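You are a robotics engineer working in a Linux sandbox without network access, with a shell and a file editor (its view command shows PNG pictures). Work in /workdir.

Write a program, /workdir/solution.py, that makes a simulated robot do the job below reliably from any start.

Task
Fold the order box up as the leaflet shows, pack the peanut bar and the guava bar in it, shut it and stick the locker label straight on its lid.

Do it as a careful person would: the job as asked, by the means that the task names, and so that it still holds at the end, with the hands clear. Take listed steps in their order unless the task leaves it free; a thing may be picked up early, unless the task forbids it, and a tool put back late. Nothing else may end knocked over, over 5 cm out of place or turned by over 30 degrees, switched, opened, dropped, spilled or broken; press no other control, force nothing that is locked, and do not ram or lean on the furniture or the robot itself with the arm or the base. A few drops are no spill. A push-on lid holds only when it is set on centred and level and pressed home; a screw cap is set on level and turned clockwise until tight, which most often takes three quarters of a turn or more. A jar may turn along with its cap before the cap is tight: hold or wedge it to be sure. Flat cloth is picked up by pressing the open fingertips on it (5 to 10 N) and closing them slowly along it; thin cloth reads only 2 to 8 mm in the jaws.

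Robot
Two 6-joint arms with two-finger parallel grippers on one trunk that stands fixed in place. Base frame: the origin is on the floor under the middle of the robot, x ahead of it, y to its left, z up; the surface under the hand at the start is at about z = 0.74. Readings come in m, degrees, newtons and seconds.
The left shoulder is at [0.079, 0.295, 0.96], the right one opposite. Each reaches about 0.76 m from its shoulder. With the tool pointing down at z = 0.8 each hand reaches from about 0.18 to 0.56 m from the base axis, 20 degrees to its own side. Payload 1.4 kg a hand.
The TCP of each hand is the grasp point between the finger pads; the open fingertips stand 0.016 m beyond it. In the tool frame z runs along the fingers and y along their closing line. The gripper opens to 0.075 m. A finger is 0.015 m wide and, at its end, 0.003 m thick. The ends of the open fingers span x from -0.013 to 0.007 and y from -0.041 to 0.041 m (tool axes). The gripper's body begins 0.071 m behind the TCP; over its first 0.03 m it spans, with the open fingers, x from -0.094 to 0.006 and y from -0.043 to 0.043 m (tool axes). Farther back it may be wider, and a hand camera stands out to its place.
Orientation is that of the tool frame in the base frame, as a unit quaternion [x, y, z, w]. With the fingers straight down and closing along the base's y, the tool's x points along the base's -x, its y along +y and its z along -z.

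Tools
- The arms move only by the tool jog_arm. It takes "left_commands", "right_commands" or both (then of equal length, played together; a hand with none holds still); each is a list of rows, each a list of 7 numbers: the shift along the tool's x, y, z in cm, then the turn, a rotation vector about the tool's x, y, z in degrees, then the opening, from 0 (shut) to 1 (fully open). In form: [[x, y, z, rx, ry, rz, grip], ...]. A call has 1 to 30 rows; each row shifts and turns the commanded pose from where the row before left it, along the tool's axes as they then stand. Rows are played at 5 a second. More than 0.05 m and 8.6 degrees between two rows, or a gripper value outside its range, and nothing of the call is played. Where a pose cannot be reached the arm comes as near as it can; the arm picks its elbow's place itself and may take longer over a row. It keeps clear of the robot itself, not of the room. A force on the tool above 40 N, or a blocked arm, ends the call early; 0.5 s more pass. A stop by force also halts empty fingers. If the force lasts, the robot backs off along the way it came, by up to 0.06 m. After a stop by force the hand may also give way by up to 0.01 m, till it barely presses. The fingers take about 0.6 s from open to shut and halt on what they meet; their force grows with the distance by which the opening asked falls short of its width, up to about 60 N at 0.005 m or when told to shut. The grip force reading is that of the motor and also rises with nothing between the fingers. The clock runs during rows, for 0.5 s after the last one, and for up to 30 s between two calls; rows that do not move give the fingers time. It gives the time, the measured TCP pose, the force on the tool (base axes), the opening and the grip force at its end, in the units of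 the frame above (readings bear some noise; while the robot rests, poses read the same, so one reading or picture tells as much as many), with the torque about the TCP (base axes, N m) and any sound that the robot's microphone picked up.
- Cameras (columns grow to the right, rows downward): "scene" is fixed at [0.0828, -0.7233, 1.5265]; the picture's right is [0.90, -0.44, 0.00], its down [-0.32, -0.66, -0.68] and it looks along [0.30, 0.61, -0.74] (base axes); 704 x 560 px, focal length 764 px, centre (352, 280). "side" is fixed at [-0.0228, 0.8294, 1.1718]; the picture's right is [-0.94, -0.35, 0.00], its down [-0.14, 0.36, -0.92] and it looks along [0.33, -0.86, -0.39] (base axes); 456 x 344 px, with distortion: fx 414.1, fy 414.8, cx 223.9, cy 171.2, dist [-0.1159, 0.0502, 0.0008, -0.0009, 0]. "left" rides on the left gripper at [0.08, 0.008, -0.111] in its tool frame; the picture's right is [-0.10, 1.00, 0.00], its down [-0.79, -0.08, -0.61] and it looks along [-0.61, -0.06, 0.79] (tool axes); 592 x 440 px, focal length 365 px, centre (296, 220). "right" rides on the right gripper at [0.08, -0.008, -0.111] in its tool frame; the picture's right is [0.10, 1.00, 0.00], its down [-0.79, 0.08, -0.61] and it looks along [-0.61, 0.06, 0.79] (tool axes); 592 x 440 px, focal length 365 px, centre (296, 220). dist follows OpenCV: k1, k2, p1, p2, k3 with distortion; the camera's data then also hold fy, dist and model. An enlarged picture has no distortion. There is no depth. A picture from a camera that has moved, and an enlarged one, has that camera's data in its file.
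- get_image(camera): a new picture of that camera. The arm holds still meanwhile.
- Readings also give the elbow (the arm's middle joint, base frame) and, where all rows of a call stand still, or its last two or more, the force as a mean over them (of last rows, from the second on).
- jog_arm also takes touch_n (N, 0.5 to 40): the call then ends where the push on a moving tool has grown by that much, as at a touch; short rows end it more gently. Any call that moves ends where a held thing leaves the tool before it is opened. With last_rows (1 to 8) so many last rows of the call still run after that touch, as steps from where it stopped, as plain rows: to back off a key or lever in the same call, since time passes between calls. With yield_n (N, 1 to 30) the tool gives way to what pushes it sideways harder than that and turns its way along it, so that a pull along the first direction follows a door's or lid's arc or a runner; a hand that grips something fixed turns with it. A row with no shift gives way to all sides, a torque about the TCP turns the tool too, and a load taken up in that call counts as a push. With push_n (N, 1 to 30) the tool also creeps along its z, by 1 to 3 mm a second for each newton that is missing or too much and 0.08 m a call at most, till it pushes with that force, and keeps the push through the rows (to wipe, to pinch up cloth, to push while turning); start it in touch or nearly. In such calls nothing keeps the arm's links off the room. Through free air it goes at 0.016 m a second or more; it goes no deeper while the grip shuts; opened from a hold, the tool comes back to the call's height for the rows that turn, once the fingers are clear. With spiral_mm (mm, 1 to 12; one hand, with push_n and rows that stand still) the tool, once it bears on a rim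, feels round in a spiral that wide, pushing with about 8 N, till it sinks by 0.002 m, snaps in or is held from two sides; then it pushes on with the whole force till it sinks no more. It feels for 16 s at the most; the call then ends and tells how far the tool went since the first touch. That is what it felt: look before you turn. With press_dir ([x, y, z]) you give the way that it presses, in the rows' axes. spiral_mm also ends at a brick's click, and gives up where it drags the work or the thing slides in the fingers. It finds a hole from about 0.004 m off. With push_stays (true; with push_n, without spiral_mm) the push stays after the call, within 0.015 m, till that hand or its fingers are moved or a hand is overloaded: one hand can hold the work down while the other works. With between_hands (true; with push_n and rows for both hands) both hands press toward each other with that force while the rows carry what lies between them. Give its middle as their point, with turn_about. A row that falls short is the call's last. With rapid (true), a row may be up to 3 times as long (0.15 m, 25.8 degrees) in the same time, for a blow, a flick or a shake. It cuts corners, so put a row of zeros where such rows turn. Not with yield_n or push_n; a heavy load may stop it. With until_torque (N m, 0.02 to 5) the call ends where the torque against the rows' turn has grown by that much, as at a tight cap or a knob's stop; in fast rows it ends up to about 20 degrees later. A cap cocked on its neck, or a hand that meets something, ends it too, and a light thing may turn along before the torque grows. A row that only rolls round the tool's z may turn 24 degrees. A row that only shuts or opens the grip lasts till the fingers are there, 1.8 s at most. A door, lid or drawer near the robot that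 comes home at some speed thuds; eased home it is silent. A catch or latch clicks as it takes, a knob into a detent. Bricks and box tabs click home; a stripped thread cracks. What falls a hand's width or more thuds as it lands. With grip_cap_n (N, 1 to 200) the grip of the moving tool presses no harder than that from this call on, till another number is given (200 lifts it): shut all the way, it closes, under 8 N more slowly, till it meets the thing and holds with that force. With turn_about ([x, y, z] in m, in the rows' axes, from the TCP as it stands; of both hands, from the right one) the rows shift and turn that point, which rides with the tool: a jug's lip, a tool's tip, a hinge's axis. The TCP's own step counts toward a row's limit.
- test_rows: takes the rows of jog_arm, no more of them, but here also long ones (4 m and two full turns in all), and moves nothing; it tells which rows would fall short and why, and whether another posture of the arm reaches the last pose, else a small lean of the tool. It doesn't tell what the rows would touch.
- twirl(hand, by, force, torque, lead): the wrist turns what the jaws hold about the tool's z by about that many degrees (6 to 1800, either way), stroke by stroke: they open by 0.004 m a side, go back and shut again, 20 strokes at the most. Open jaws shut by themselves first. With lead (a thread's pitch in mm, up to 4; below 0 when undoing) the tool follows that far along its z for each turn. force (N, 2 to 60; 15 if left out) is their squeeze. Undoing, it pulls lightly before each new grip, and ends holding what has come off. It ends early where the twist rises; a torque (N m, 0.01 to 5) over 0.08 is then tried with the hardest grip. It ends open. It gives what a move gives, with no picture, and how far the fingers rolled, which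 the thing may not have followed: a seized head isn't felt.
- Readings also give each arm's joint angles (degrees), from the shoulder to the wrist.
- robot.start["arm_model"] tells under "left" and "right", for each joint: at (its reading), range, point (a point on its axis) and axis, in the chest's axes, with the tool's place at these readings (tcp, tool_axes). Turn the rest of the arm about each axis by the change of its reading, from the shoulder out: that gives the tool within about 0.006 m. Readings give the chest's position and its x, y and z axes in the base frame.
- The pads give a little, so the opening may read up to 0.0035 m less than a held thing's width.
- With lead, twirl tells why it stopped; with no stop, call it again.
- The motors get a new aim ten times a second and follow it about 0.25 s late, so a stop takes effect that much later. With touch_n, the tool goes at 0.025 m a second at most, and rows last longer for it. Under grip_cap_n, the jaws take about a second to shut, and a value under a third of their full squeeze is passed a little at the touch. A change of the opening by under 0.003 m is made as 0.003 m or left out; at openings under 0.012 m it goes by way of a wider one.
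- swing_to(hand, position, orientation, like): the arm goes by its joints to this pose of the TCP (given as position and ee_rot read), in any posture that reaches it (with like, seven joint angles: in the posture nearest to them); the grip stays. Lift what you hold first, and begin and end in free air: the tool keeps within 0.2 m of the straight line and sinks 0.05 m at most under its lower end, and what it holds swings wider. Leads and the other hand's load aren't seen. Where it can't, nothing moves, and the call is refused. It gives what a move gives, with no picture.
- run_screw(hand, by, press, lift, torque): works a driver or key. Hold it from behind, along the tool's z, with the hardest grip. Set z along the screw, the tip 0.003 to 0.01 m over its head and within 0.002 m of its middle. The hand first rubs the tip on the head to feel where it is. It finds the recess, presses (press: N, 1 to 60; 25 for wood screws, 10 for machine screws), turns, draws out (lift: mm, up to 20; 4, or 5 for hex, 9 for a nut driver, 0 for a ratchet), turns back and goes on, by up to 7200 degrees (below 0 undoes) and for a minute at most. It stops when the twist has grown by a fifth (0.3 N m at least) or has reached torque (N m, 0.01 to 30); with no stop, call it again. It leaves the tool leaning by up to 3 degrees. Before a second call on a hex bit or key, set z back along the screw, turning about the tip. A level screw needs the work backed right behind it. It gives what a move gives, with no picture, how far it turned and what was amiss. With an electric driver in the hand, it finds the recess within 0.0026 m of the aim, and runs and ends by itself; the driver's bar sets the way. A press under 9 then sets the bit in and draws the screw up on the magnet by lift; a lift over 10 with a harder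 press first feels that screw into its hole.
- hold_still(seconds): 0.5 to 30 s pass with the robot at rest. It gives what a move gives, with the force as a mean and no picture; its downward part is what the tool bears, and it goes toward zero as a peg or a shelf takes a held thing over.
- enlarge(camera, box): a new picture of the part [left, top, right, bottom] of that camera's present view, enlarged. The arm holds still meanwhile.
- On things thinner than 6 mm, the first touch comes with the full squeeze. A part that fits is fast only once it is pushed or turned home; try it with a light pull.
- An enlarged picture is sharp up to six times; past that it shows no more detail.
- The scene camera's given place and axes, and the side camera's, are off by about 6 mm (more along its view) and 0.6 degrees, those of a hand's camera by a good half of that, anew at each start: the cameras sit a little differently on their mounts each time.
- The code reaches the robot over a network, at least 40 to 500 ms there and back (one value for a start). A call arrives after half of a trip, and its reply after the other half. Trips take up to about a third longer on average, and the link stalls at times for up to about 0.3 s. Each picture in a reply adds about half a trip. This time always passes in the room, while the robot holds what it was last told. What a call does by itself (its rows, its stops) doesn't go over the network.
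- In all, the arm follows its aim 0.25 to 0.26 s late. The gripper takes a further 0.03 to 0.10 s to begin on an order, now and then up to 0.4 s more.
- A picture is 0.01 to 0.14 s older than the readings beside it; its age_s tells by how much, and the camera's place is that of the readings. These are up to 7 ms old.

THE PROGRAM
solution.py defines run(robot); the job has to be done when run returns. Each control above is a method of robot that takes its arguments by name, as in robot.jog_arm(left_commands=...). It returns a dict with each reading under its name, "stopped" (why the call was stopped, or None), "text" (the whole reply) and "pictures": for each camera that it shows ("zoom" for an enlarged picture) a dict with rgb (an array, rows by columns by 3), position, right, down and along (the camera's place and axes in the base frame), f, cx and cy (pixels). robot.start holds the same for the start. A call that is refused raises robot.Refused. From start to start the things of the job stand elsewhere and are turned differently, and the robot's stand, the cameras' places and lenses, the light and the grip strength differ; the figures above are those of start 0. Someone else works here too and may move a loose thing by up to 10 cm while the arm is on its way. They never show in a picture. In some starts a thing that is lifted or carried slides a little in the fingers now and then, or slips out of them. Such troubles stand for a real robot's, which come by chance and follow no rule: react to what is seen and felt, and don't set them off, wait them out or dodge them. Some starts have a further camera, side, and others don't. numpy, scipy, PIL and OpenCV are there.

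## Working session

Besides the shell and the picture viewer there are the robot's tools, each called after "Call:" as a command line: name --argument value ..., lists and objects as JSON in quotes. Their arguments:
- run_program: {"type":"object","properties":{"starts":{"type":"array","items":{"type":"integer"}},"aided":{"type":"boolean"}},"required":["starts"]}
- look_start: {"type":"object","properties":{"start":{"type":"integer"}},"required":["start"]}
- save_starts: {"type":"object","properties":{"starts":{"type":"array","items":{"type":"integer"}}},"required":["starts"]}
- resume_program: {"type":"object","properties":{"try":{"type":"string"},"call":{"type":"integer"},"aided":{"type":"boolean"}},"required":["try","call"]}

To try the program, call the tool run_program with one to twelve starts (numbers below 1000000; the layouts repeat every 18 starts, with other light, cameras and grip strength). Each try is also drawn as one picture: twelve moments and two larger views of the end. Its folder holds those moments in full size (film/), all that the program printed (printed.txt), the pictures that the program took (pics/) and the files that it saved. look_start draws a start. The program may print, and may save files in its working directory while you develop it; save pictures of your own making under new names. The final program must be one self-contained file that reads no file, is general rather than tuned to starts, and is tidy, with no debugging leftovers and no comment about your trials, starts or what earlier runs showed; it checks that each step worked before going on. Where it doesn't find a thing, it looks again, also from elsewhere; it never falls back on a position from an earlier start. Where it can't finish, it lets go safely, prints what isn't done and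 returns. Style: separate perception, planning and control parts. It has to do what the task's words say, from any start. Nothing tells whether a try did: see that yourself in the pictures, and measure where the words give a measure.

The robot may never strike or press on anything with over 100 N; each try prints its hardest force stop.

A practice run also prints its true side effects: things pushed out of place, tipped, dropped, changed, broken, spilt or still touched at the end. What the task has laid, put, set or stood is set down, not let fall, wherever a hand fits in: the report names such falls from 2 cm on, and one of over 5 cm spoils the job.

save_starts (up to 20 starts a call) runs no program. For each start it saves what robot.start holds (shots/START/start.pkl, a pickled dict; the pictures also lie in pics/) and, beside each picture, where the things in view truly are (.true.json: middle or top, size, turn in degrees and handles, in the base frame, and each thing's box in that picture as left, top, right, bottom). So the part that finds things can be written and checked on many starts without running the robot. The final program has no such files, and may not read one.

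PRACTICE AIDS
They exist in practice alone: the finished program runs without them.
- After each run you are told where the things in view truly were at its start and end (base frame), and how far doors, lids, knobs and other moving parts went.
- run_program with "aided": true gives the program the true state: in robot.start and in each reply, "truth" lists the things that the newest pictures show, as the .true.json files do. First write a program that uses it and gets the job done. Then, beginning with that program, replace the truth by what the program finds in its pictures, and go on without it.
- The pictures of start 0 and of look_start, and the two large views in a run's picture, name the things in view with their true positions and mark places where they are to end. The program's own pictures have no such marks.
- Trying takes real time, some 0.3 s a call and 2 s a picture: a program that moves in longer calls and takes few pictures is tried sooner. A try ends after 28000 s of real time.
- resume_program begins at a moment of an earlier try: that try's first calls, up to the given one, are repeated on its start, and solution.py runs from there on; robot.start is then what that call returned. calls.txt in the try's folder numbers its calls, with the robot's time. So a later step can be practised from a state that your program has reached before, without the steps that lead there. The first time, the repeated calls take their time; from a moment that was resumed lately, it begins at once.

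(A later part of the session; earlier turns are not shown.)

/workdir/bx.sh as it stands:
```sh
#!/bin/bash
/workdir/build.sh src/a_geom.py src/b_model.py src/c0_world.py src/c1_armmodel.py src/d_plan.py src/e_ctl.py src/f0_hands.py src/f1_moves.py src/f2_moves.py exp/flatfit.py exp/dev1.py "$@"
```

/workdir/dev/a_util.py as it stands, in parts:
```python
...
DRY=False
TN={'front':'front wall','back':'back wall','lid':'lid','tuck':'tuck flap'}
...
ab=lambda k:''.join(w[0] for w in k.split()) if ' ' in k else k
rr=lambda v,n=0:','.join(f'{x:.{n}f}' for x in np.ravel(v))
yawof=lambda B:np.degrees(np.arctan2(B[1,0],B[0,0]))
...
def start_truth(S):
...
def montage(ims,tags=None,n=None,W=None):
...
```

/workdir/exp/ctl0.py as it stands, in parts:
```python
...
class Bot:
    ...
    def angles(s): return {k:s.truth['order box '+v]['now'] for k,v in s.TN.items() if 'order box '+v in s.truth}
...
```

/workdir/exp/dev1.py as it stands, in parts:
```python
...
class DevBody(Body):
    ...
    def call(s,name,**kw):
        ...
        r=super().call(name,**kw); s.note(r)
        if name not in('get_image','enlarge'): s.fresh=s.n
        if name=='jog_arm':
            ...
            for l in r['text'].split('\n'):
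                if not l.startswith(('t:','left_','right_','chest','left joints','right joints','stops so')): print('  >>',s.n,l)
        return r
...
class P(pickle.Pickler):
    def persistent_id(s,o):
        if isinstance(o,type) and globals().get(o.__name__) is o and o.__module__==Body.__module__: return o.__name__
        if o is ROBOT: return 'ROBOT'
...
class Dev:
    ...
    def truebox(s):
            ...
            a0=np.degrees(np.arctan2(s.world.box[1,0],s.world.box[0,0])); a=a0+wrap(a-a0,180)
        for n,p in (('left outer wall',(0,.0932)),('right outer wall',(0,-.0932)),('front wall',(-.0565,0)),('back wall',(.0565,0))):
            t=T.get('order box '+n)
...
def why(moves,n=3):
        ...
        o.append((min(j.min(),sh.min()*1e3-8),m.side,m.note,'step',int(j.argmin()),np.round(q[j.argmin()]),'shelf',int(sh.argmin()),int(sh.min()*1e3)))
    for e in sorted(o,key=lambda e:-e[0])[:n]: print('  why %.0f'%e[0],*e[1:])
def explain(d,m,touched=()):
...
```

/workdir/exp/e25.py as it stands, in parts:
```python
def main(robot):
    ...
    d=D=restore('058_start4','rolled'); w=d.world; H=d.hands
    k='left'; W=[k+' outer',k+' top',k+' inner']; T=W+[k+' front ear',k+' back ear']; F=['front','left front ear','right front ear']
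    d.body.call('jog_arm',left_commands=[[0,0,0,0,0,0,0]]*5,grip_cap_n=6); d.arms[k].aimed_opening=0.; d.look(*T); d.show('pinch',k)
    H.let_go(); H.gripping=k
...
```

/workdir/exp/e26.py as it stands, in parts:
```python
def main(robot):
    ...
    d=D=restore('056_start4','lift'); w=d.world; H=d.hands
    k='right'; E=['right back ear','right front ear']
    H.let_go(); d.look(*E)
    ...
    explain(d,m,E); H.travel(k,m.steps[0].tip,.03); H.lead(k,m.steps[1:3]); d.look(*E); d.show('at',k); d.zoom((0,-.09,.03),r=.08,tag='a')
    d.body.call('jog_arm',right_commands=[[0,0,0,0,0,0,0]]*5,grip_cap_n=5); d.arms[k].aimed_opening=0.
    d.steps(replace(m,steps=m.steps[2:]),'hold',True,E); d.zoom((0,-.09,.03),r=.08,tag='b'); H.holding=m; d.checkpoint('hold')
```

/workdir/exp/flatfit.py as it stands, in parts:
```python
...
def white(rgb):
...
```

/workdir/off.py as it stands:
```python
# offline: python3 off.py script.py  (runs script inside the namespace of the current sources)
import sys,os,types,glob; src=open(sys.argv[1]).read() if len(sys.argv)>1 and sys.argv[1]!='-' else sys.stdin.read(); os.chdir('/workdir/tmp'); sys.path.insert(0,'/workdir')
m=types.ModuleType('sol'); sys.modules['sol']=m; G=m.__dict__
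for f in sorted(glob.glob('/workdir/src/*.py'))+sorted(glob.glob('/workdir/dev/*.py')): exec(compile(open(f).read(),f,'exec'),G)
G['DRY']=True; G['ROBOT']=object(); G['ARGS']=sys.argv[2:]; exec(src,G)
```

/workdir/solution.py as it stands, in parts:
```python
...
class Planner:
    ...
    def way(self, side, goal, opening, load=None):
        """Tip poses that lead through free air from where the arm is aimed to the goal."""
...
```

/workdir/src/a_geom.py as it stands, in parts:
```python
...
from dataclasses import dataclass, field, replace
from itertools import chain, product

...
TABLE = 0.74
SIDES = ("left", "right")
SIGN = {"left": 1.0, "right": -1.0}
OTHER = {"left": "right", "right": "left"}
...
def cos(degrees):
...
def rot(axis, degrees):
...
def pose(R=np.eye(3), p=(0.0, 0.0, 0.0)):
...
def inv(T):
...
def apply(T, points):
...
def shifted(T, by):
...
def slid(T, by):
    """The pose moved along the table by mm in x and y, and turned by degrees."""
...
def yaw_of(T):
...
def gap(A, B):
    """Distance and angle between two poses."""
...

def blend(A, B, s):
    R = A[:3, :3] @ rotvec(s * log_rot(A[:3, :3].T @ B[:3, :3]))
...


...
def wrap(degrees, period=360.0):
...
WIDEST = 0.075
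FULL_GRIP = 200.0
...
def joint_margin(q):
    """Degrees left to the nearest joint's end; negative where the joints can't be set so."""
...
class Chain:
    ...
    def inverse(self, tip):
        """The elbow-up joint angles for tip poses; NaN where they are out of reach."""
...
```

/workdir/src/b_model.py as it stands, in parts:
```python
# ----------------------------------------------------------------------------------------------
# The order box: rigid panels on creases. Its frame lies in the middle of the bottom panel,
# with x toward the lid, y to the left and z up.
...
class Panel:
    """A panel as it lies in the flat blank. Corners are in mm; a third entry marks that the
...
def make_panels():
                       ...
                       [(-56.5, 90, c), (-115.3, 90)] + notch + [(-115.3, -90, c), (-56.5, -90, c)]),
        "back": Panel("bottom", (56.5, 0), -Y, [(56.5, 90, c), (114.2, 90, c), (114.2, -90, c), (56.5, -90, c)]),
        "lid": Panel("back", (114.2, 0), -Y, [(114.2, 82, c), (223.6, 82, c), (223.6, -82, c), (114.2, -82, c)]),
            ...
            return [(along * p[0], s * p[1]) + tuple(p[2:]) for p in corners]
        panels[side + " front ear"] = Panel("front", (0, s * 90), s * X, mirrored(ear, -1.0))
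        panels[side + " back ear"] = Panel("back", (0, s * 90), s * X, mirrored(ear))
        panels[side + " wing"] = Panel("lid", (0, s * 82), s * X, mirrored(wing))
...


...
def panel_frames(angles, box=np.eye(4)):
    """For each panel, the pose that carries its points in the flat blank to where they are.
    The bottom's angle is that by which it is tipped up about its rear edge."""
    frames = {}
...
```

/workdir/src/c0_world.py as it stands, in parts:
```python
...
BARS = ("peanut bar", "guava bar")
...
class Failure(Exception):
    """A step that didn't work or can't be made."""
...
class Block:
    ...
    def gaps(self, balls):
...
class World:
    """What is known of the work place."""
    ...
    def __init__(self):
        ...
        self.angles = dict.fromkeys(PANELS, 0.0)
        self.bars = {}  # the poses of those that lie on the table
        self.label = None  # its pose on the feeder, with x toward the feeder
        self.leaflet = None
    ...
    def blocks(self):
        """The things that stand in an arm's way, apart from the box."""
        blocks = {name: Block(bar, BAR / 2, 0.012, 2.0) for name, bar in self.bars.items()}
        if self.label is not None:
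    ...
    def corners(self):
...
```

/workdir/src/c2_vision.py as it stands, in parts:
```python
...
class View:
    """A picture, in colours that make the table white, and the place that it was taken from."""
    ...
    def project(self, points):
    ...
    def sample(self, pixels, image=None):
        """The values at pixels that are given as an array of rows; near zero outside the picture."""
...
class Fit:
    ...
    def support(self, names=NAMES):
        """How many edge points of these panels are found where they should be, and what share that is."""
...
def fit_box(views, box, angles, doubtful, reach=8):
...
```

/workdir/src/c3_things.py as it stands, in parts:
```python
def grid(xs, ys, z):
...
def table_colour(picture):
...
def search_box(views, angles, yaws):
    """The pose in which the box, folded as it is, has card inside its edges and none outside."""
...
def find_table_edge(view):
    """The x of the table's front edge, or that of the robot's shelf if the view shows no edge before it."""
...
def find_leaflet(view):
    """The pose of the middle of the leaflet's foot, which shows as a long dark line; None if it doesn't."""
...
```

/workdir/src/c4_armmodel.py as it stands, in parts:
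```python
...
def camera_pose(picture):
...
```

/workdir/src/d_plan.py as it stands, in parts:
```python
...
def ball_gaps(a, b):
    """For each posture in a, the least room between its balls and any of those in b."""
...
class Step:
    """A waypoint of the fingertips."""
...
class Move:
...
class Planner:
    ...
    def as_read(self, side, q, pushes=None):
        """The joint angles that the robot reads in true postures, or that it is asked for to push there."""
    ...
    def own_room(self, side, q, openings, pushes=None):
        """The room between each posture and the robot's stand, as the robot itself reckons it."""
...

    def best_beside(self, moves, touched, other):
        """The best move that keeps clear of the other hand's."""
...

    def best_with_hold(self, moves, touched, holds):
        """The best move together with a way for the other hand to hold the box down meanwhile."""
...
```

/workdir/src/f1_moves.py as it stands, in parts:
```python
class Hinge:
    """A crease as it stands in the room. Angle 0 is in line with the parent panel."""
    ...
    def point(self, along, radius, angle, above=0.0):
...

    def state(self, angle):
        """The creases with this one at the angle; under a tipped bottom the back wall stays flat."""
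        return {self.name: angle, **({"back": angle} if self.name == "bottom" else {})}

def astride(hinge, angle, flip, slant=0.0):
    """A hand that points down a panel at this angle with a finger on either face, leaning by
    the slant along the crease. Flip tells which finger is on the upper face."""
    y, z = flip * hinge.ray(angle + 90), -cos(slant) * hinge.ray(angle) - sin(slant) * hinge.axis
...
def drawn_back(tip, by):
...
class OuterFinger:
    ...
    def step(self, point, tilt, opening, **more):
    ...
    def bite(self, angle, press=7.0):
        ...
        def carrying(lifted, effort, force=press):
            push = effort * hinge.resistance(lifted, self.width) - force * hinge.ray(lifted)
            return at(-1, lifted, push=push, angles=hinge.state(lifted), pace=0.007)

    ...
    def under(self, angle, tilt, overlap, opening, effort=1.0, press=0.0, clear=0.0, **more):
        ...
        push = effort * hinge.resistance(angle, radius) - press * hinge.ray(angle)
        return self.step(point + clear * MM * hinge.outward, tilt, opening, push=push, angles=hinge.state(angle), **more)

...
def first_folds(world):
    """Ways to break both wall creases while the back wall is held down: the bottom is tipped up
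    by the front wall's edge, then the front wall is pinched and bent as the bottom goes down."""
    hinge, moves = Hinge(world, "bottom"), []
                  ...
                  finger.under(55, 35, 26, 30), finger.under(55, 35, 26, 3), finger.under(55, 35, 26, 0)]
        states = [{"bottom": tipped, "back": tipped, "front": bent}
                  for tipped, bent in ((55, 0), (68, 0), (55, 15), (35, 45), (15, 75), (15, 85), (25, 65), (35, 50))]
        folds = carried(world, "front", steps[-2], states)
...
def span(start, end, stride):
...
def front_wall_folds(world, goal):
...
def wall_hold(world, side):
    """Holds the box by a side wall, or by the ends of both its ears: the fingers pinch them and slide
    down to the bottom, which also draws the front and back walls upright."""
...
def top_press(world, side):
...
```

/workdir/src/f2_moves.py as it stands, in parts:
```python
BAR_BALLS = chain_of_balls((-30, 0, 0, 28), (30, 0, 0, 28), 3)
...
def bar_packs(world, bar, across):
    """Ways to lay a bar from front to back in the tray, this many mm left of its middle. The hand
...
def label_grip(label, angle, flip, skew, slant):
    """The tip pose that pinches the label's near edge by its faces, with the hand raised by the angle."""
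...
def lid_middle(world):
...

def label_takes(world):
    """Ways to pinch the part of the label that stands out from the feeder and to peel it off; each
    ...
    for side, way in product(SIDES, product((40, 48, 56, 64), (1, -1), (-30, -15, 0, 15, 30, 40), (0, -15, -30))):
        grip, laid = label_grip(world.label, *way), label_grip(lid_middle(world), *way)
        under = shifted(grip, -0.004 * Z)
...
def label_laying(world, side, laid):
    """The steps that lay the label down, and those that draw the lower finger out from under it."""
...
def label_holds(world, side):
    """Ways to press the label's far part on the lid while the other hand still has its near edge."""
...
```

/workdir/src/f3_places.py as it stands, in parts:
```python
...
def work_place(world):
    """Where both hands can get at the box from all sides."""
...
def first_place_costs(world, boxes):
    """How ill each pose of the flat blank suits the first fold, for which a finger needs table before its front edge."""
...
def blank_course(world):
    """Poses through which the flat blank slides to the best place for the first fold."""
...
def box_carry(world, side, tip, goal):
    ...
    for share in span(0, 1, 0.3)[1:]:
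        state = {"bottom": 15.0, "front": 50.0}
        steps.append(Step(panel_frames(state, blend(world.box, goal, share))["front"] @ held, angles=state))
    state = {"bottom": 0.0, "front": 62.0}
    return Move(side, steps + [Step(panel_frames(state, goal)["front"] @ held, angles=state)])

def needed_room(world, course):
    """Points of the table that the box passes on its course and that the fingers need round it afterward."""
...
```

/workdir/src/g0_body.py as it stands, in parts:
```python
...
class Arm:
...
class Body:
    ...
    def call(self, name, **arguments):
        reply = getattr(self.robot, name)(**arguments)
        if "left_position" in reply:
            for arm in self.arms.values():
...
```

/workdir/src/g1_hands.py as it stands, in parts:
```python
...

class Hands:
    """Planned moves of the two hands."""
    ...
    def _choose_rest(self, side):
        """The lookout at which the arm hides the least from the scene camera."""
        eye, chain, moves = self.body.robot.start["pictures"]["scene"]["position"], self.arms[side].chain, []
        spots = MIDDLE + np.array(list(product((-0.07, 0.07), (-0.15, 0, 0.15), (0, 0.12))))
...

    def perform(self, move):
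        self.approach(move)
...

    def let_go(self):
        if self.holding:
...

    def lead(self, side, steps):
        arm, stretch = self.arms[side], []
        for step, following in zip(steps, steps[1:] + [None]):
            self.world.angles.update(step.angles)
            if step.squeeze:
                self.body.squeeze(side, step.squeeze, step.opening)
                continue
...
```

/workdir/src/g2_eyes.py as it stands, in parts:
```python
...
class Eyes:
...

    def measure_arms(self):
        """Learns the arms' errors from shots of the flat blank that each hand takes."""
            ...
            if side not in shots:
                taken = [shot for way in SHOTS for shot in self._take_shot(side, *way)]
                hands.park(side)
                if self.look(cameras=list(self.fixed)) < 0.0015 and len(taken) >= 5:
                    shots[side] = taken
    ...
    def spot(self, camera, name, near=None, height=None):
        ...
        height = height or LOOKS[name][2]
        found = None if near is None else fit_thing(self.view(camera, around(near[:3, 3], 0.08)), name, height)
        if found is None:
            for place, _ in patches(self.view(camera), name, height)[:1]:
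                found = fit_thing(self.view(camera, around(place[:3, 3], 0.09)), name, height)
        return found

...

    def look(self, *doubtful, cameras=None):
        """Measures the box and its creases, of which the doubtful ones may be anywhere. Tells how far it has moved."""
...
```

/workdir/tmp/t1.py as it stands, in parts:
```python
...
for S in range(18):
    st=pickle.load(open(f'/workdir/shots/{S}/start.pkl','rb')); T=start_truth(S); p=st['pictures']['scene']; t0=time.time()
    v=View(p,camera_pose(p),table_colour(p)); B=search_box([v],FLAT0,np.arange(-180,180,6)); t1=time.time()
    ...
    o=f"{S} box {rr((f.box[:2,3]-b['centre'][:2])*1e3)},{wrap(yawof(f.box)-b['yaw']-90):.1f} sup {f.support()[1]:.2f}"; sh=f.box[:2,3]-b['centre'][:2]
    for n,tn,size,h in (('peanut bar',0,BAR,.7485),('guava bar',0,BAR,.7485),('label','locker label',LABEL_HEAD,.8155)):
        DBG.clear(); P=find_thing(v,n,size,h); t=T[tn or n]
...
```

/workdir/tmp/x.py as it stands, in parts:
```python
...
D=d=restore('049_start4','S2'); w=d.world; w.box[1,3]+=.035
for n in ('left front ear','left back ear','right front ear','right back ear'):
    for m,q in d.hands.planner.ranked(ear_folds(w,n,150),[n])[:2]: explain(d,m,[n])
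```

```bash
cd /workdir && cat > ed.py <<'E'
def sub(f,a,b,n=1):
    f='/workdir/'+f; s=open(f).read(); assert s.count(a)>=1,(f,a); assert n==0 or s.count(a)==n,(f,a,s.count(a)); open(f,'w').write(s.replace(a,b))
def cut(f,a,b,new):
    """replace from the start of a up to (not including) b; b=None: to the end"""
    f='/workdir/'+f; s=open(f).read(); assert s.count(a)==1,(f,a,s.count(a)); i=s.index(a); j=len(s) if b is None else s.index(b,i+1); open(f,'w').write(s[:i]+new+s[j:])
E
python3 - <<'E'
from ed import *
sub('src/b_model.py','"back": Panel("bottom",','"back": Panel("table",')
sub('src/b_model.py',"The bottom's angle is that by which it is tipped up about its rear edge.","The bottom's angle, like the back wall's, is that by which it is tipped up about the crease between them.")
cut('src/f1_moves.py','\n    def state(self, angle):','\n\ndef astride','')
sub('src/f1_moves.py','hinge.state(lifted)','{hinge.name: lifted}')
sub('src/f1_moves.py','hinge.state(angle)','{hinge.name: angle}',0)
sub('src/f1_moves.py','''    states = [{"bottom": tipped, "back": tipped, "front": bent}
                  for''','''    states = [{"bottom": tipped, "front": bent}
                  for''')
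sub('src/f3_places.py','{"bottom": 15.0, "front": 50.0}','{"bottom": 15.0, "front": 50.0, "back": 15.0}')
sub('src/f3_places.py','{"bottom": 0.0, "front": 62.0}','{"bottom": 0.0, "front": 62.0, "back": 30.0}')
sub('src/c0_world.py','''        self.bars = {}  # the poses of those that lie on the table
''','''        self.worked = set()  # the creases that have been bent since they were last seen
        self.bars = {}  # the poses of those that aren't packed
        self.carried = None
''')
sub('src/c0_world.py','for name, bar in self.bars.items()}','for name, bar in self.bars.items() if name != self.carried}')
sub('src/g1_hands.py','''            self.world.angles.update(step.angles)
''','''            self.world.angles.update(step.angles)
            self.world.worked.update(step.angles)
''')
sub('src/g1_hands.py','''    def lead(self, side, steps):''','''    def withdraw(self, side):
        """Takes a hand off whatever it bears on or pinches."""
        arm = self.arms[side]
        if self.holding and self.holding.side == side:
            self.let_go()
        elif not self.is_parked(side):
            tip, opening = arm.tip, min(arm.opening + 0.015, WIDEST)
            steps = [Step(tip, arm.aimed_opening), Step(tip, opening, squeeze=FULL_GRIP)]
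            moves = [Move(side, steps + [Step(shifted(drawn_back(tip, s * back), s * up * Z), opening) for s in (0.5, 1.0)], -back)
                     for back, up in ((0.06, 0.0), (0.05, 0.02), (0.025, 0.04), (0.0, 0.05), (0.02, 0.0), (0.0, 0.02))]
            self.lead(side, self.planner.best(moves, None).steps)

    def lead(self, side, steps):''')
sub('src/g1_hands.py','''class Hands:''','''def moved(steps, by):
    return [replace(step, tip=by @ step.tip, push=by[:3, :3] @ step.push) for step in steps]


class Hands:''')
cut('src/g2_eyes.py','    def look(self',None,'''    def look(self, cameras=None, reach=8):
        """Measures the box and its creases, and tells how far it has moved."""
        world = self.world
        cameras, doubtful = cameras or [*self.fixed, *SIDES], [name for name in NAMES if name in world.worked]
        fit = fit_box([self.view(camera, around(world.corners(), 0.04)) for camera in cameras], world.box, world.angles, doubtful, reach)
        if fit.support()[1] < 0.55:
            views = [self.view(camera, around(world.corners(), 0.12)) for camera in cameras]
            box = search_box(views, world.angles, yaw_of(world.box) + np.arange(-42, 43, 6))
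            other = fit_box(views, box, world.angles, doubtful, 20)
            fit = other if other.support()[1] > fit.support()[1] + 0.05 else fit
            if fit.support()[1] < 0.3:
                raise Failure("the box isn't seen")
        distance = apart(fit.box, world.box)
        world.box, world.angles, world.worked = fit.box, fit.angles, set()
        return distance
''')
sub('src/g2_eyes.py','self.look(cameras=list(self.fixed))','self.look(list(self.fixed))')
sub('src/g2_eyes.py','''name, height)
        return found
''','''name, height)
        if name in BARS and near is not None and found is not None and found[:3, 0] @ near[:3, 0] < 0:
            found = slid(found, (0, 0, 180))
        return found
''')
sub('src/a_geom.py','''def blend(A''','''def apart(A, B, size=0.08):
    """About how far the points of a thing of this size are apart in two poses."""
    distance, angle = gap(A, B)
    return np.hypot(distance, size * np.radians(angle))


def blend(A''')
sub('src/a_geom.py','from itertools import chain, product','from functools import partial\nfrom itertools import chain as in_turn, product')
sub('src/g2_eyes.py','chain(','in_turn(',0)
sub('src/f3_places.py','''def needed_room''','''def box_returns(world, goal):
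    """Ways to pinch the front wall, once that is up, and to take the box to the goal."""
    hinge, angle, moves = Hinge(world, "front"), world.angles["front"], []
    for side, flip, slant, along in product(SIDES, (1, -1), (-20, 0, 20, 40), (38, -38)):
        tip = pose(astride(hinge, angle, flip, SIGN[side] * slant), hinge.point(along, 38, angle))
        tips = [blend(world.box, goal, share) @ inv(world.box) @ tip for share in span(0, 1, 0.3)]
        steps = [Step(drawn_back(tip, 0.05), 0.034), Step(tip, 0.034, exact=True), Step(tip, squeeze=25.0), *map(Step, tips)]
        steps += [Step(tips[-1], exact=True), Step(tips[-1], 0.034, squeeze=FULL_GRIP), Step(drawn_back(tips[-1], 0.05), 0.034)]
        moves.append(Move(side, steps, (slant / 50) ** 2, (flip, slant, along)))
    return moves


def needed_room''')
E
cat > src/h_job.py <<'E'
# ==============================================================================================
# THE JOB
# ==============================================================================================

# Where the box may be pressed down, in mm; a fourth entry is the direction in which the fingers stand apart
ON_BACK_WALL = [(100, v, 1.5) for v in (-75, -40, 40, 75)]
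ON_SIDE_PANELS = [(10, v, 1.5, 0) for v in (-190, 190)]
ON_SIDE_CREASES = [(0, v, 1.5, 90) for v in (-100, 100)]
ON_REAR_OF_BOTTOM = [(25, v, 1.5, 90) for v in (-100, -50, 50, 100)]

FRONT = ["front", "left front ear", "right front ear"]
EARS = ["left front ear", "left back ear", "right front ear", "right back ear"]
LABEL_BALLS = chain_of_balls((-25, 0, 15, 18), (25, 0, 15, 18), 3)
TRIES = 4


def expect(condition, otherwise):
    if not condition:
        raise Failure(otherwise)


def side_panels(side):
    return [side + part for part in (" outer", " top", " inner", " front ear", " back ear")]


class Job:
    def __init__(self, robot):
        self.world = World()
        self.hands = Hands(Body(robot), self.world)
        self.eyes, self.planner = Eyes(self.hands), self.hands.planner
        self.surveyed = self.labelled = False

    def stages(self):
        """What is to be done, how it is done, and how to tell that it is."""
        def bent(name, least):
            return lambda: self.world.angles[name] >= least

        return [("finding the things", self.find_things, lambda: self.surveyed),
                ("breaking the creases", self.break_creases, bent("front", 18)),
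                ("front wall", self.raise_front_wall, bent("front", 70)),
                ("back wall", self.raise_back_wall, bent("back", 68)),
                *((ear, partial(self.fold_ear, ear), bent(ear, 70)) for ear in EARS),
                *((side + " side wall", partial(self.roll_side, side), partial(self.is_latched, side)) for side in SIDES),
                *(("packing the " + bar, partial(self.pack, bar), partial(self.is_packed, bar)) for bar in BARS),
                *((side + " wing", partial(self.fold_wing, side), bent(side + " wing", 86)) for side in SIDES),
                ("shutting the lid", self.shut_lid, bent("lid", 87)),
                ("label", self.stick_label, lambda: self.labelled)]

    def is_latched(self, side):
        outer, top, inner = (self.world.angles[name] for name in side_panels(side)[:3])
        return outer > 84 and top + inner > 168

    def is_packed(self, name):
        return name not in self.world.bars

    def attempt(self, what, act, is_done):
        """Works at a stage until it is done; after a try that fails, the hands are freed and the box is seen afresh."""
        for tries_left in reversed(range(TRIES)):
            try:
                if tries_left < TRIES - 1:
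                    self.free_hands()
                    if self.surveyed:
                        self.eyes.look(reach=15)
                if not is_done():
                    act()
                return expect(is_done(), "it didn't hold")
            except Failure:
                if not tries_left:
                    raise

    def free_hands(self):
        hands = self.hands
        for side in sorted(SIDES, key=lambda side: bool(hands.holding) and hands.holding.side == side):
            hands.withdraw(side)
        hands.park(*SIDES)

    def prepare(self, ways, touched, spots=None):
        """Chooses among the ways to make a move on the box and brings the hand to its start, with
        the other one pressing on one of the spots. Gives the move for the box as it is seen from there."""
        world, hands = self.world, self.hands
        for _ in range(TRIES):
            planned = world.box
            if spots:
                move, hold = self.planner.best_with_hold(ways(world), touched, hands.holds(spots))
                if not hands.has_hold(hold):
                    hands.let_go()
                    hands.approach(hold)
                    if self.eyes.look([*self.eyes.fixed, hold.side]) > 0.008:
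                        continue
                    hands.take_hold(hold)
            else:
                move = self.planner.best(ways(world), touched)
            hands.approach(move)
            if self.eyes.look([*self.eyes.fixed, move.side]) < 0.008:
                return replace(move, steps=moved(move.steps, world.box @ inv(planned)))
        raise Failure("the box doesn't stay where it is")

    def make(self, ways, touched, spots=None):
        move = self.prepare(ways, touched, spots)
        self.hands.lead(move.side, move.steps)
        self.eyes.look()

    def pinch_hold(self, way, touched):
        self.hands.let_go()
        self.hands.take_hold(self.prepare(lambda world: [way(world)], touched))

    def keep_in_place(self):
        """Takes the box back to its work place if it has got away from there."""
        distance, angle = gap(self.world.box, work_place(self.world))
        if distance > 0.022 or angle > 7:
            self.hands.let_go()
            move = self.prepare(partial(box_returns, goal=work_place(self.world)), FRONT)
            self.hands.lead(move.side, move.steps)
            self.world.box = work_place(self.world)
            self.eyes.look(reach=15)

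    def find_things(self):
        self.hands.park(*SIDES)
        self.eyes.find_blank()
        self.eyes.survey()
        self.eyes.measure_arms()
        self.eyes.survey()
        self.surveyed = True

    def place_blank(self):
        """Moves the bars out of the way and slides the flat blank to where its first fold can be made."""
        world = self.world
        for _ in range(14):
            course = blank_course(world)
            now, best = first_place_costs(world, [world.box, course[-1]])
            is_placed = now < best + 1.5
            points = needed_room(world, [world.box] if is_placed else course)
            name = min(BARS, key=lambda bar: bar_room(world.bars[bar], points))
            if bar_room(world.bars[name], points) < 0.008:
                self.shift_bar(name, points)
            elif is_placed:
                return
            else:
                self.slide_blank(course[:4])
            self.eyes.look(reach=20)
        raise Failure("the flat box doesn't slide into place")

    def slide_blank(self, course):
        world, hands = self.world, self.hands
        left = self.planner.best(slides(world, course, "left"), ())
        right = self.planner.best_beside(slides(world, course, "right"), (), left)
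        for move in (left, right):
            hands.travel(move.side, move.steps[0].tip, 0.0)
        if self.eyes.look(list(self.eyes.fixed)) < 0.008:
            hands.body.follow(left=left.steps, right=right.steps)
            world.box = course[-1]

    def break_creases(self):
        world, hands = self.world, self.hands
        self.place_blank()
        move = self.prepare(first_folds, FRONT, ON_BACK_WALL)
        (bite, fold), side = sections(move), move.side
        hands.lead(side, bite)
        self.eyes.look()
        expect(world.angles["bottom"] > 3, "the finger slipped off the front edge")
        hands.lead(side, fold)
        hands.let_go()
        hands.park(OTHER[side])
        carry = box_carry(world, side, fold[-1].tip, work_place(world))
        hands.lead(side, carry.steps)
        world.box = work_place(world)
        self.eyes.look(reach=15)
        release = [Step(carry.steps[-1].tip, 0.04), Step(drawn_back(carry.steps[-1].tip, 0.045), 0.04, angles={"front": 45.0})]
        folds = [replace(way, steps=release + way.steps) for way in front_wall_folds(world, 142) if way.side == side]
        hold = self.planner.best_with_hold(folds, FRONT, hands.holds(ON_REAR_OF_BOTTOM))[1]
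        hands.travel(hold.side, hold.steps[0].tip, hold.steps[0].opening)
        hands.take_hold(hold)
        hands.lead(side, release)
        self.eyes.look()

    def raise_front_wall(self):
        self.keep_in_place()
        self.make(partial(front_wall_folds, goal=142), FRONT, ON_REAR_OF_BOTTOM)

    def raise_back_wall(self):
        self.keep_in_place()
        self.make(partial(back_wall_folds, goal=141), ["tuck"], ON_SIDE_PANELS)

    def fold_ear(self, name):
        self.keep_in_place()
        self.make(partial(ear_folds, name=name, goal=150), [name], ON_SIDE_PANELS + ON_SIDE_CREASES)

    def roll_side(self, side):
        world, hands, other, panels = self.world, self.hands, OTHER[side], side_panels(side)
        self.keep_in_place()
        is_second, mirror = self.is_latched(other), SIGN[other]
        if is_second:
            spots = [(-10, mirror * 88, 59.6)]
        else:
            spots = [(-10, mirror * 30, 1.5, 0), (-10, mirror * 50, 1.5, 0), (-10, mirror * 30, 1.5, 90)]
        if world.angles[panels[0]] < 8:
            if world.angles["front"] < 77:
                self.make(partial(front_wall_folds, goal=96), FRONT, ON_SIDE_PANELS)
            if world.angles["back"] < 76:
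                self.make(partial(back_wall_folds, goal=90), ["tuck"], ON_SIDE_PANELS)
            self.make(partial(side_lifts, side=side), panels[:3], spots)
            expect(world.angles[panels[0]] >= 8, "the finger slipped off the side panel's edge")
        if not is_second:
            self.pinch_hold(partial(wall_hold, side=other), side_panels(other))
        self.make(partial(side_rolls, side=side), panels, spots if is_second else None)
        expect(self.is_latched(side), "the tabs aren't in their slots")
        hands.let_go()
        self.make(lambda world: [top_press(world, side)], panels)

    def reach_for(self, name, place, ways, touched):
        """Brings a hand to the start of the best way to take a thing. Gives that move for the
        thing as it is seen from there, and the thing's pose."""
        for _ in range(TRIES):
            planned, move = place, self.planner.best(ways(place), touched)
            self.hands.approach(move)
            place = self.eyes.locate(name, planned, [move.side])
            if apart(place, planned, 0.04) < 0.012:
                taking, rest = sections(move)
                return replace(move, steps=moved(taking, place @ inv(planned)) + rest), place
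        raise Failure("the %s doesn't stay where it is" % name)

    def carry_bar(self, name, ways, into_box=False):
        """Takes a bar to where the best of the ways leads, and tells the pose that it should then have."""
        world, hands = self.world, self.hands
        move, world.bars[name] = self.reach_for(name, world.bars[name], ways, [name])
        (taking, laying), side, arm = sections(move), move.side, hands.arms[move.side]
        hands.lead(side, taking)
        expect(0.04 < arm.opening < 0.058, "the %s isn't in the fingers" % name)
        world.carried, planned = name, world.box
        try:
            hands.travel(side, laying[0].tip, load=BAR_BALLS)
            if into_box:
                self.eyes.look()
                laying = moved(laying, world.box @ inv(planned))
        except Failure:
            hands.travel(side, taking[-1].tip, load=BAR_BALLS)
            hands.lead(side, [Step(taking[-2].tip, pace=0.004)])
            raise
        finally:
            world.carried = None
        expect(arm.opening > 0.01, "the %s slipped out of the fingers" % name)
        hands.lead(side, laying)
        return next(step.tip for step in laying if step.squeeze) @ inv(taking[-2].tip) @ world.bars[name]

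    def shift_bar(self, name, points):
        laid = self.carry_bar(name, partial(bar_shifts, goals=bar_rests(self.world, name, points)))
        self.hands.park(*SIDES)
        self.world.bars[name] = self.eyes.locate(name, laid)

    def pack(self, name):
        world, across = self.world, (-32, 32)[BARS.index(name)]
        self.hands.let_go()
        self.keep_in_place()
        self.hands.park(*SIDES)
        world.bars.update({bar: self.eyes.locate(bar, place) for bar, place in world.bars.items()})
        try:
            self.planner.best(bar_packs(world, world.bars[name], across), [name], limit=5.0)
        except Failure:
            self.shift_bar(name, around(world.corners(), 0.04) * [1, 1, 0] + TABLE * Z)
        laid = self.carry_bar(name, partial(bar_packs, world, across=across), into_box=True)
        found = (self.eyes.spot(camera, name, laid, laid[2, 3]) for camera in (*SIDES, *self.eyes.fixed))
        expect(any(bar is not None and gap(bar, laid)[0] < 0.03 for bar in found), "the %s isn't seen in the box" % name)
        del world.bars[name]
        self.eyes.look()

    def fold_wing(self, side):
        self.keep_in_place()
        self.pinch_hold(partial(front_hold, side=OTHER[side]), ["front"])
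        self.make(partial(wing_folds, side=side, goal=168), [side + " wing"])
        self.hands.let_go()

    def shut_lid(self):
        world, hands = self.world, self.hands
        self.keep_in_place()
        if world.angles["tuck"] < 55:
            self.make(partial(tuck_folds, goal=122), ["tuck"])
            expect(world.angles["tuck"] >= 55, "the tuck flap sprang back")
        move = self.prepare(lid_shuts, ["tuck", "lid"])
        tucking, pressing = sections(move)
        hands.lead(move.side, tucking)
        self.eyes.look()
        expect(world.angles["lid"] > 66 and 100 < world.angles["tuck"] < 132, "the tuck flap isn't inside the front wall")
        hands.lead(move.side, pressing)
        self.eyes.look(reach=12)

    def stick_label(self):
        world, hands, eyes = self.world, self.hands, self.eyes
        move, label = self.reach_for("label", world.label, partial(label_takes, world), ["feeder", "lid"])
        side = move.side
        hands.lead(side, sections(move)[0])
        hands.travel(side, shifted(label_grip(lid_middle(world), *move.note), 0.03 * Z), load=LABEL_BALLS)
        eyes.look()
        laying = label_laying(world, side, label_grip(lid_middle(world), *move.note))
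        hold = self.planner.best_beside(label_holds(world, OTHER[side]), ["lid"], laying)
        down, out = sections(laying)
        hands.lead(side, down)
        hands.travel(hold.side, hold.steps[0].tip, 0.0)
        hands.take_hold(hold)
        hands.lead(side, out)
        hands.park(side)
        hands.let_go()
        self.make(label_rubs, ["lid"])
        hands.park(*SIDES)
        lid = lid_middle(world)
        found = (eyes.spot(camera, "label", lid, lid[2, 3]) for camera in (*eyes.fixed, *SIDES))
        self.labelled = any(label is not None and apart(label, lid) < 0.012 for label in found)


def run(robot):
    job = Job(robot)
    stages = job.stages()
    try:
        while stages:
            job.attempt(*stages[0])
            stages.pop(0)
    except (Failure, robot.Refused) as failure:
        print("Stopped at '%s': %s. Not done: %s." % (stages[0][0], failure, ", ".join(stage[0] for stage in stages)))
        try:
            job.free_hands()
        except (Failure, robot.Refused) as failure:
            print("The hands aren't clear: %s." % failure)
E
python3 - <<'E'
from ed import *
cut('src/g1_hands.py','    def perform(self, move):','    def let_go','''    def has_hold(self, hold):
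        return bool(self.holding) and self.holding.side == hold.side and self.holding.steps is hold.steps

    def take_hold(self, hold):
        self.lead(hold.side, hold.steps)
        self.holding = hold

''')
sub('src/f2_moves.py','def label_takes(world):','def label_takes(world, label):')
sub('src/f2_moves.py','label_grip(world.label, *way)','label_grip(label, *way)')
E
cat > dev/b_harness.py <<'E'
ROBOT=None; RESUME=None; OVERRIDE=False; STOP=None; DEVTRIES=None; WATCH={}
class D: pass
def dev_init():
    global V; V=D(); V.n=0; V.t=0; V.fresh=0; V.truth={}; V.G=None; V.looks=[]; V.pics=[]; V.shown={}; V.stage=0; V.tb=None
def log(*a):
    t=re.sub(r'np\.(float|int)\d+\(([^)]*)\)',r'\2',' '.join(map(str,a))).replace('array','')
    if DRY: OUT.append(t)
    else: open('log.txt','a').write(f'{V.n} {V.t:.0f}s {t}\n')
OUT=[]
def note(r):
    for t in r.get('truth') or []: V.truth[t['name']]=dict(t,n=V.n)
    V.t=r.get('t',V.t)
def patch(cls,name):
    old=getattr(cls,name)
    def deco(f): setattr(cls,name,lambda *a,**k:f(old,*a,**k))
    return deco
@patch(Body,'call')
def _(old,s,name,**kw):
    V.n+=1
    if DRY:
        for a in s.arms.values(): a.q=a.aimed_q.copy(); a.opening=a.aimed_opening
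        V.t+=.7+.2*len(kw.get('left_commands') or kw.get('right_commands') or [])+kw.get('seconds',0)
        return dict(stopped=None,text='')
    if name not in('get_image','enlarge'): V.fresh=V.n
    r=old(s,name,**kw); note(r)
    if name=='enlarge': p=r['pictures']['zoom']; V.pics.append((V.n,kw['camera'],p['f'],p['cx'],p['cy']))
    elif 'left_position' in r:
        for l in r['text'].split('\n'):
            if l and not l.startswith(('t:','left_','right_','chest','left joints','right joints','stops so')): log('  >>',l[:110])
    return r
def fresh(n): return V.truth.get(n,{'n':-1})['n']>=V.fresh
def truebox(w):
    T=V.truth
    if not fresh('order box'): return None,0
    b=T['order box']; a=b['yaw']+90; c=np.array(b['centre']); A=[];Bq=[]; tip=np.degrees(np.arcsin(np.clip((c[2]-.7415)/.0565,0,1))) if b['tilt']>2 and V.stage<=3 else 0.
    if tip and b['tilt']<40: tip=b['tilt']
    f=lambda u:.0565+(u-.0565)*cos(tip)
    if w.box is not None: a0=yawof(w.box); a=a0+wrap(a-a0,180)
    for n,p in (('left outer wall',(0,.0932)),('right outer wall',(0,-.0932)),('front wall',(-.0565,0)),('back wall',(.0565,0))):
        if fresh('order box '+n): A.append(p); Bq.append(T['order box '+n]['pivot'][:2])
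    A=np.array(A+[(0,0.)]);A[:,0]=f(A[:,0]);Bq=np.array(Bq+[c[:2]])
    if len(A)>3:
        a0,b0=A-A.mean(0),Bq-Bq.mean(0); a2=np.degrees(np.arctan2((a0[:,0]*b0[:,1]-a0[:,1]*b0[:,0]).sum(),(a0*b0).sum())); a+=np.clip(wrap(a2-a),-.5,.5)
    R=rot(Z,a); return pose(R,[*(Bq-A@R[:2,:2].T).mean(0),.7415]),tip
def trueangles(w):
    B,tip=truebox(w); A={k:V.truth['order box '+v]['now'] for k,v in TN.items() if fresh('order box '+v)}
    if B is not None: A['bottom']=tip
    return B,A
def truething(n):
    t=V.truth.get({'label':'locker label'}.get(n,n))
    return None if not t else (np.eye(4) if V.G is None else V.G)@pose(rot(Z,t['yaw']+90),t['centre'])
dpose=lambda A,B,p=360:rr([*((A-B)[:2,3]*1e3),wrap(yawof(A)-yawof(B),p)],1)
bstr=lambda B:f'{B[0,3]*1e3:.0f},{B[1,3]*1e3:.0f},{yawof(B):.1f}'
@patch(Eyes,'view')
def _(old,s,camera,*a,**k):
    v=old(s,camera,*a,**k); v.rec=dict(pic=V.pics[-1],run=os.path.basename(os.getcwd()),place=v.place,white=s.white[camera],doubt=v.doubt); V.views.append(v) if hasattr(V,'views') else 0; return v
@patch(Fit,'support')
def _(old,s,*a):
    r=old(s,*a)
    if not a and 'V' in globals(): V.sup=r
    return r
@patch(Eyes,'look')
def _(old,s,*a,**k):
    w=s.world
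    if DRY: w.worked=set(); return 0.
    rec=dict(box=w.box,angles=dict(w.angles),worked=set(w.worked),k=k,stage=V.stage,arms={x:(m.true_joints,m.opening,m.model.values) for x,m in s.body.arms.items()}); V.views=[]; err=None; t0=time.process_time()
    try: d=old(s,*a,**k)
    except Failure as e: err=e; d=0.
    B,A=trueangles(w); rec.update(n=V.n,views=[v.rec for v in V.views],est=(w.box,dict(w.angles))); del V.views; t=''; bad=False
    if B is not None and V.G is not None:
        B=V.G@B; bad=apart(B,w.box)>.005; t=f' E{dpose(w.box,B)}'*int(apart(B,w.box)>.0025); tl=V.truth['order box']['tilt']; t+=f' TILT{tl}'*(tl>1)
    rec['true']=(B if V.G is not None else None,A); V.looks.append(rec)
    for n in NAMES:
        e=w.angles[n]; x=A.get(n); wrong=x is not None and abs(e-x)>(12 if n.endswith(('top','inner')) else 5)
        if wrong or abs((e if x is None else x)-V.shown.get(n,0))>2.5: t+=f' {ab(n)}={e:.0f}?' if x is None else f' {ab(n)}={x:.0f}'+f'(!{e:.0f})'*int(wrong); V.shown[n]=e if x is None else x
        if wrong and OVERRIDE: w.angles[n]=x
    if V.tb is None or apart(V.tb,w.box)>.002: t=' box '+bstr(w.box)+t; V.tb=w.box
    if t or V.sup[1]<.55: log(f'   look {V.sup[1]:.2f}{t}')
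    if OVERRIDE and (bad or err) and B is not None: w.box=B; w.worked=set(); return apart(B,rec['box'])
    if err: raise err
    return d
@patch(Eyes,'spot')
def _(old,s,camera,name,near=None,*a,**k):
    if DRY: return near
    r=old(s,camera,name,near,*a,**k); T=truething(name)
    if r is None or T is None or V.G is not None and (V.stage or np.linalg.norm((r-T)[:2,3])>.003): log('   spot',camera,name,'None' if r is None else bstr(r)+('' if T is None else ' E'+dpose(r,T,180)))
    return r
@patch(Eyes,'measure_arms')
def _(old,s):
    old(s); s.view('scene',around(s.world.box[:3,3],.1)) if V.truth else 0; B=truebox(s.world)[0]
    if B is not None: V.G=s.world.box@inv(B)
    log('   cal %.2f'%s.misfit,*(rr(a.model.values[3,:5],1) for a in s.body.arms.values()),'G',dpose(s.world.box,B) if B is not None else '')
@patch(Eyes,'_take_shot')
def _(old,s,*a):
    r=old(s,*a)
    if not r: log('   shot failed',a,rr(V.sup,2))
    return r
@patch(Eyes,'survey')
def _(old,s):
    old(s); w=s.world; log('   edge %.3f'%w.table_edge,'leaflet',None if w.leaflet is None else bstr(w.leaflet))
def explain(P,m,touched=(),other=None):
    ch=P.arms[m.side].chain; q=ch.inverse(np.array([s.tip for s in m.steps])); o={}; op=np.array([s.opening for s in m.steps])
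    for i,s in enumerate(m.steps):
        g,b=P.gaps(arm_balls(ch,q[i],s.opening),s.angles,touched)
        for n in g:
            if g[n]<b[n].berth*.5: o[ab(n)]=min(o.get(ab(n),(99,0)),(int(g[n]*1e3),i))
    if other:
        a=P.arms[other.side]; g=ball_gaps(arm_balls(ch,q,op),arm_balls(a.chain,a.chain.inverse(other.steps[-1].tip),other.steps[-1].opening))
        if g.min()<.022: o['ARM']=(int(g.min()*1e3),int(g.argmin()))
    g=P.own_room(m.side,q,op,np.array([s.push for s in m.steps]))
    if g.min()<.015: o['OWN']=(int(g.min()*1e3),int(g.argmin()))
    mg=joint_margin(P.as_read(m.side,q)).min()
    return f'{m.side[0].upper()} {m.note} c{m.cost:.1f} '+' '.join(f'{k}:{v[0]}@{v[1]}' for k,v in o.items())+f' margin{mg:.0f}'*int(mg<8)
def why(P,moves,n=2):
    o=[]
    for m in moves:
        ch=P.arms[m.side].chain; q=ch.inverse(np.array([s.tip for s in m.steps])); j=joint_margin(P.as_read(m.side,q)); sh=np.nan_to_num(P.own_room(m.side,q,np.array([s.opening for s in m.steps]),np.array([s.push for s in m.steps])),nan=1)
        o.append((min(j.min(),sh.min()*1e3-8),m.side,m.note,'step',int(j.argmin()),rr(q[j.argmin()]),'own',int(sh.argmin()),int(sh.min()*1e3)))
    for e in sorted(o,key=lambda e:-e[0])[:n]: log('  why %.0f'%e[0],*e[1:])
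def caller():
    f=sys._getframe(3); w=f.f_locals.get('ways'); return getattr(getattr(w,'func',w),'__name__',f.f_code.co_name)
@patch(Planner,'best')
def _(old,s,moves,touched,*a,**k):
    c=caller()
    if c[0]=='_' or c=='withdraw': return old(s,moves,touched,*a,**k)
    try: m=old(s,moves,touched,*a,**k)
    except Failure:
        if c!='pack': why(s,moves)
        raise
    if c!='pack': log(' #',c,explain(s,m,touched,JOB.hands.holding))
    return m
@patch(Planner,'best_beside')
def _(old,s,moves,touched,other):
    m=old(s,moves,touched,other); log(' #  beside',explain(s,m,touched)); return m
@patch(Planner,'best_with_hold')
def _(old,s,moves,touched,holds):
    try: m,h=old(s,moves,touched,holds)
    except Failure: why(s,moves); raise
    log(' #',caller(),explain(s,m,touched,h),'| hold','same' if JOB.hands.has_hold(h) else explain(s,replace(h,steps=h.steps[-1:]),None)); return m,h
@patch(Planner,'way')
def _(old,s,side,*a,**k):
    r=old(s,side,*a,**k)
    if r[1]>4: log('   WAY',side,'%.1f'%r[1],sys._getframe(3).f_code.co_name)
    return r
@patch(Hands,'lead')
def _(old,s,side,steps):
    W=WATCH.get(V.stage)
    if DRY or not W or len(steps)<W.get('min',8): return old(s,side,steps)
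    for i,st in enumerate(steps):
        old(s,side,[st]); a=s.arms[side]
        for c in W.get('cams',['scene']): JOB.eyes.view(c,around(a.tip[:3,3],W.get('r',.07)) if c not in SIDES else None)
        B,A=trueangles(s.world)
        log(f'     {i}',' '.join(f'{ab(n)}={A[n]:.0f}' for n in W['names'] if n in A),'tip',rr(apply(inv(s.world.box),a.tip[:3,3])*1e3),'e',rr((a.tip-a.aim)[:3,3]*1e3),'f',rr(a.exerted(),1),'o%.0f'%(a.opening*1e3),'' if B is None else 'B'+dpose(V.G@B,s.world.box)+' t%d'%V.truth['order box']['tilt'])
class Pk(pickle.Pickler):
    def persistent_id(s,o):
        if isinstance(o,type) and globals().get(o.__name__) is o and o.__module__==Body.__module__: return o.__name__
        if o is ROBOT: return 'ROBOT'
class Uk(pickle.Unpickler):
    def persistent_load(s,i): return globals()[i]
def logged(act):
    def f():
        try: act()
        except Failure as e: log('  FAIL',e,[x.name for x in traceback.extract_tb(e.__traceback__) if x.name not in('f','_','<lambda>','expect')]); raise
    return f
def stages_loop(job):
    global TRIES
    st=job.stages()
    while V.stage<len(st) and V.stage!=STOP:
        what,act,done=st[V.stage]
        if not DRY: L,V.looks=V.looks,[]; Pk(open(f'ck_{V.stage}.pkl','wb')).dump((job,V)); V.looks=L
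        log(f'== {V.stage} {what}'+('' if DRY else f' (real {time.time()-T0:.0f} cpu {time.process_time():.0f})'))
        job.attempt(what,logged(act),done); V.stage+=1
def run(robot):
    global ROBOT,JOB,V,T0; ROBOT=robot; dev_init(); T0=time.time()
    try:
        if RESUME: JOB,V=Uk(open(glob.glob(f'/workdir/runs/{RESUME[0]}_*/ck_{RESUME[1]}.pkl')[0],'rb')).load()
        else: note(robot.start); JOB=Job(robot)
        globals().get('main',stages_loop)(JOB); log('DONE' if STOP is None else 'STOPPED')
    except Exception as e: log('EXC',repr(e),[(f.name,f.lineno) for f in traceback.extract_tb(e.__traceback__) if f.name not in('f','_','<lambda>')][2:])
    log(f'end real {time.time()-T0:.0f} cpu {time.process_time():.0f} pics {len(V.pics)}'); pickle.dump(dict(looks=V.looks,pics=V.pics),open('looks.pkl','wb'))
def dry(S,show=True,edge=None):
    global JOB,expect,ROBOT; dev_init(); OUT.clear(); ROBOT=R=D(); R.start=pickle.load(open(f'/workdir/shots/{S}/start.pkl','rb')); R.Refused=KeyError
    job=JOB=Job(R); w=job.world; V.truth={k:dict(v,n=0) for k,v in start_truth(S).items()}; w.box=truebox(w)[0]
    w.bars={n:truething(n) for n in BARS}; w.label=truething('label'); w.table_edge,w.leaflet=pickle.load(open('/workdir/tmp/lay.pkl','rb'))[S]
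    job.surveyed=True; V.stage=1; expect=lambda c,o:None; job.hands.park(*SIDES)
    try: stages_loop(job)
    except Failure as e: log('EXC',e)
    log('t=%.0f calls %d'%(V.t,V.n))
    if show: print('\n'.join(OUT))
E
cat > bd.sh <<'E'
#!/bin/bash
# dev build: bd.sh "OVERRIDE=True; RESUME=('085',3); STOP=5" [extra.py]
cd /workdir; echo "$1" > tmp/cfg.py; ./build.sh src/*.py dev/*.py tmp/cfg.py $2
python3 - <<P
import glob,re
exec(open('tmp/cfg.py').read())
if 'RESUME' in dir():
    d=glob.glob(f'runs/{RESUME[0]}_*')[0]; print(d[5:],[l.split()[0] for l in open(d+'/log.txt') if f'== {RESUME[1]} ' in l])
P
E
cat > out.sh <<'E'
#!/bin/bash
# out.sh [N last runs | rNNN ...]
cd /workdir/runs; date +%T
if [[ "$1" == r* ]]; then ds=$(for a in "$@"; do ls -d ${a:1}_*; done); else ds=$(ls -d * | tail -${1:-1}); fi
for d in $ds; do echo "#### $d"; cut -c1-230 $d/log.txt; done
E
chmod +x bd.sh; python3 off.py <<'E'
L={}
for S in range(18):
    st=pickle.load(open(f'/workdir/shots/{S}/start.pkl','rb')); vs=[View(p,camera_pose(p),table_colour(p)) for p in (st['pictures'][k] for k in ('scene','side','left','right'))]
    e=[find_table_edge(v) for v in vs]; l=[find_leaflet(v) for v in vs]; T=start_truth(S); t=[v for k,v in T.items() if 'leaf' in k]
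    print(S,rr(e,3),[None if x is None else bstr(x) for x in l],[(x['centre'],x['yaw']) for x in t])
    L[S]=(e[0],next((x for x in l if x is not None),None))
pickle.dump(L,open('lay.pkl','wb'))
E
```

```text
0 0.146,0.146,0.146,0.146 ['660,-113,2.2', '682,-42,3.2', None, None] []
1 0.146,0.166,0.146,0.146 ['608,205,-12.2', '881,-117,-0.4', '605,285,-6.6', '569,66,-8.2'] []
2 0.224,0.248,0.146,0.146 ['832,-89,-7.9', '737,44,-8.2', None, '697,-67,-12.0'] []
3 0.200,0.188,0.146,0.146 ['795,18,2.4', '700,165,2.2', '692,191,0.0', None] []
4 0.238,0.244,0.146,0.226 ['713,4,15.9', '993,-158,-0.5', None, '682,-27,22.7'] []
5 0.146,0.196,0.146,0.146 ['637,238,10.6', '695,121,10.7', '613,247,11.7', None] []
6 0.146,0.188,0.146,0.146 [None, None, None, None] []
7 0.238,0.146,0.236,0.146 ['990,-324,0.0', None, '744,-35,9.3', None] []
8 0.146,0.146,0.146,0.146 ['595,51,10.4', None, None, '660,-19,10.1'] []
9 0.170,0.172,0.146,0.146 ['612,-157,-7.5', '617,-104,-10.3', '992,115,0.0', '588,-49,-6.4'] []
10 0.146,0.146,0.146,0.146 ['702,-1,-9.6', None, None, '673,1,-13.8'] []
11 0.282,0.290,0.146,0.284 [None, '801,52,-2.3', None, None] []
12 0.286,0.288,0.286,0.146 ['800,103,-7.1', '792,62,-7.1', None, None] []
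13 0.226,0.240,0.146,0.146 [None, '714,-44,1.1', None, '689,-191,-1.3'] []
14 0.282,0.284,0.286,0.282 ['777,59,6.9', None, None, None] []
15 0.292,0.286,0.286,0.290 ['784,196,-7.0', None, '780,166,-7.1', None] []
16 0.146,0.146,0.146,0.146 ['896,199,0.0', None, None, '611,-7,7.5'] []
17 0.146,0.146,0.146,0.146 [None, None, '691,268,0.5', None] []
```

```bash
cd /workdir && python3 off.py <<'E'
ims=[];tags=[]
for S in (2,3,6,7,11,13,16,17,12):
    st=pickle.load(open(f'/workdir/shots/{S}/start.pkl','rb')); p=st['pictures']['scene']; v=View(p,camera_pose(p),table_colour(p))
    sp=grid(np.arange(1.0,0.3,-0.002),np.arange(0.48,-0.45,-0.002),TABLE)
    ims.append(np.clip(v.sample(v.project(sp))*200,0,255).astype(np.uint8)[...,::-1]); tags.append(f'{S} '+rr(p['position'],2))
montage(ims,tags)
E
```

```text
(no output)
```

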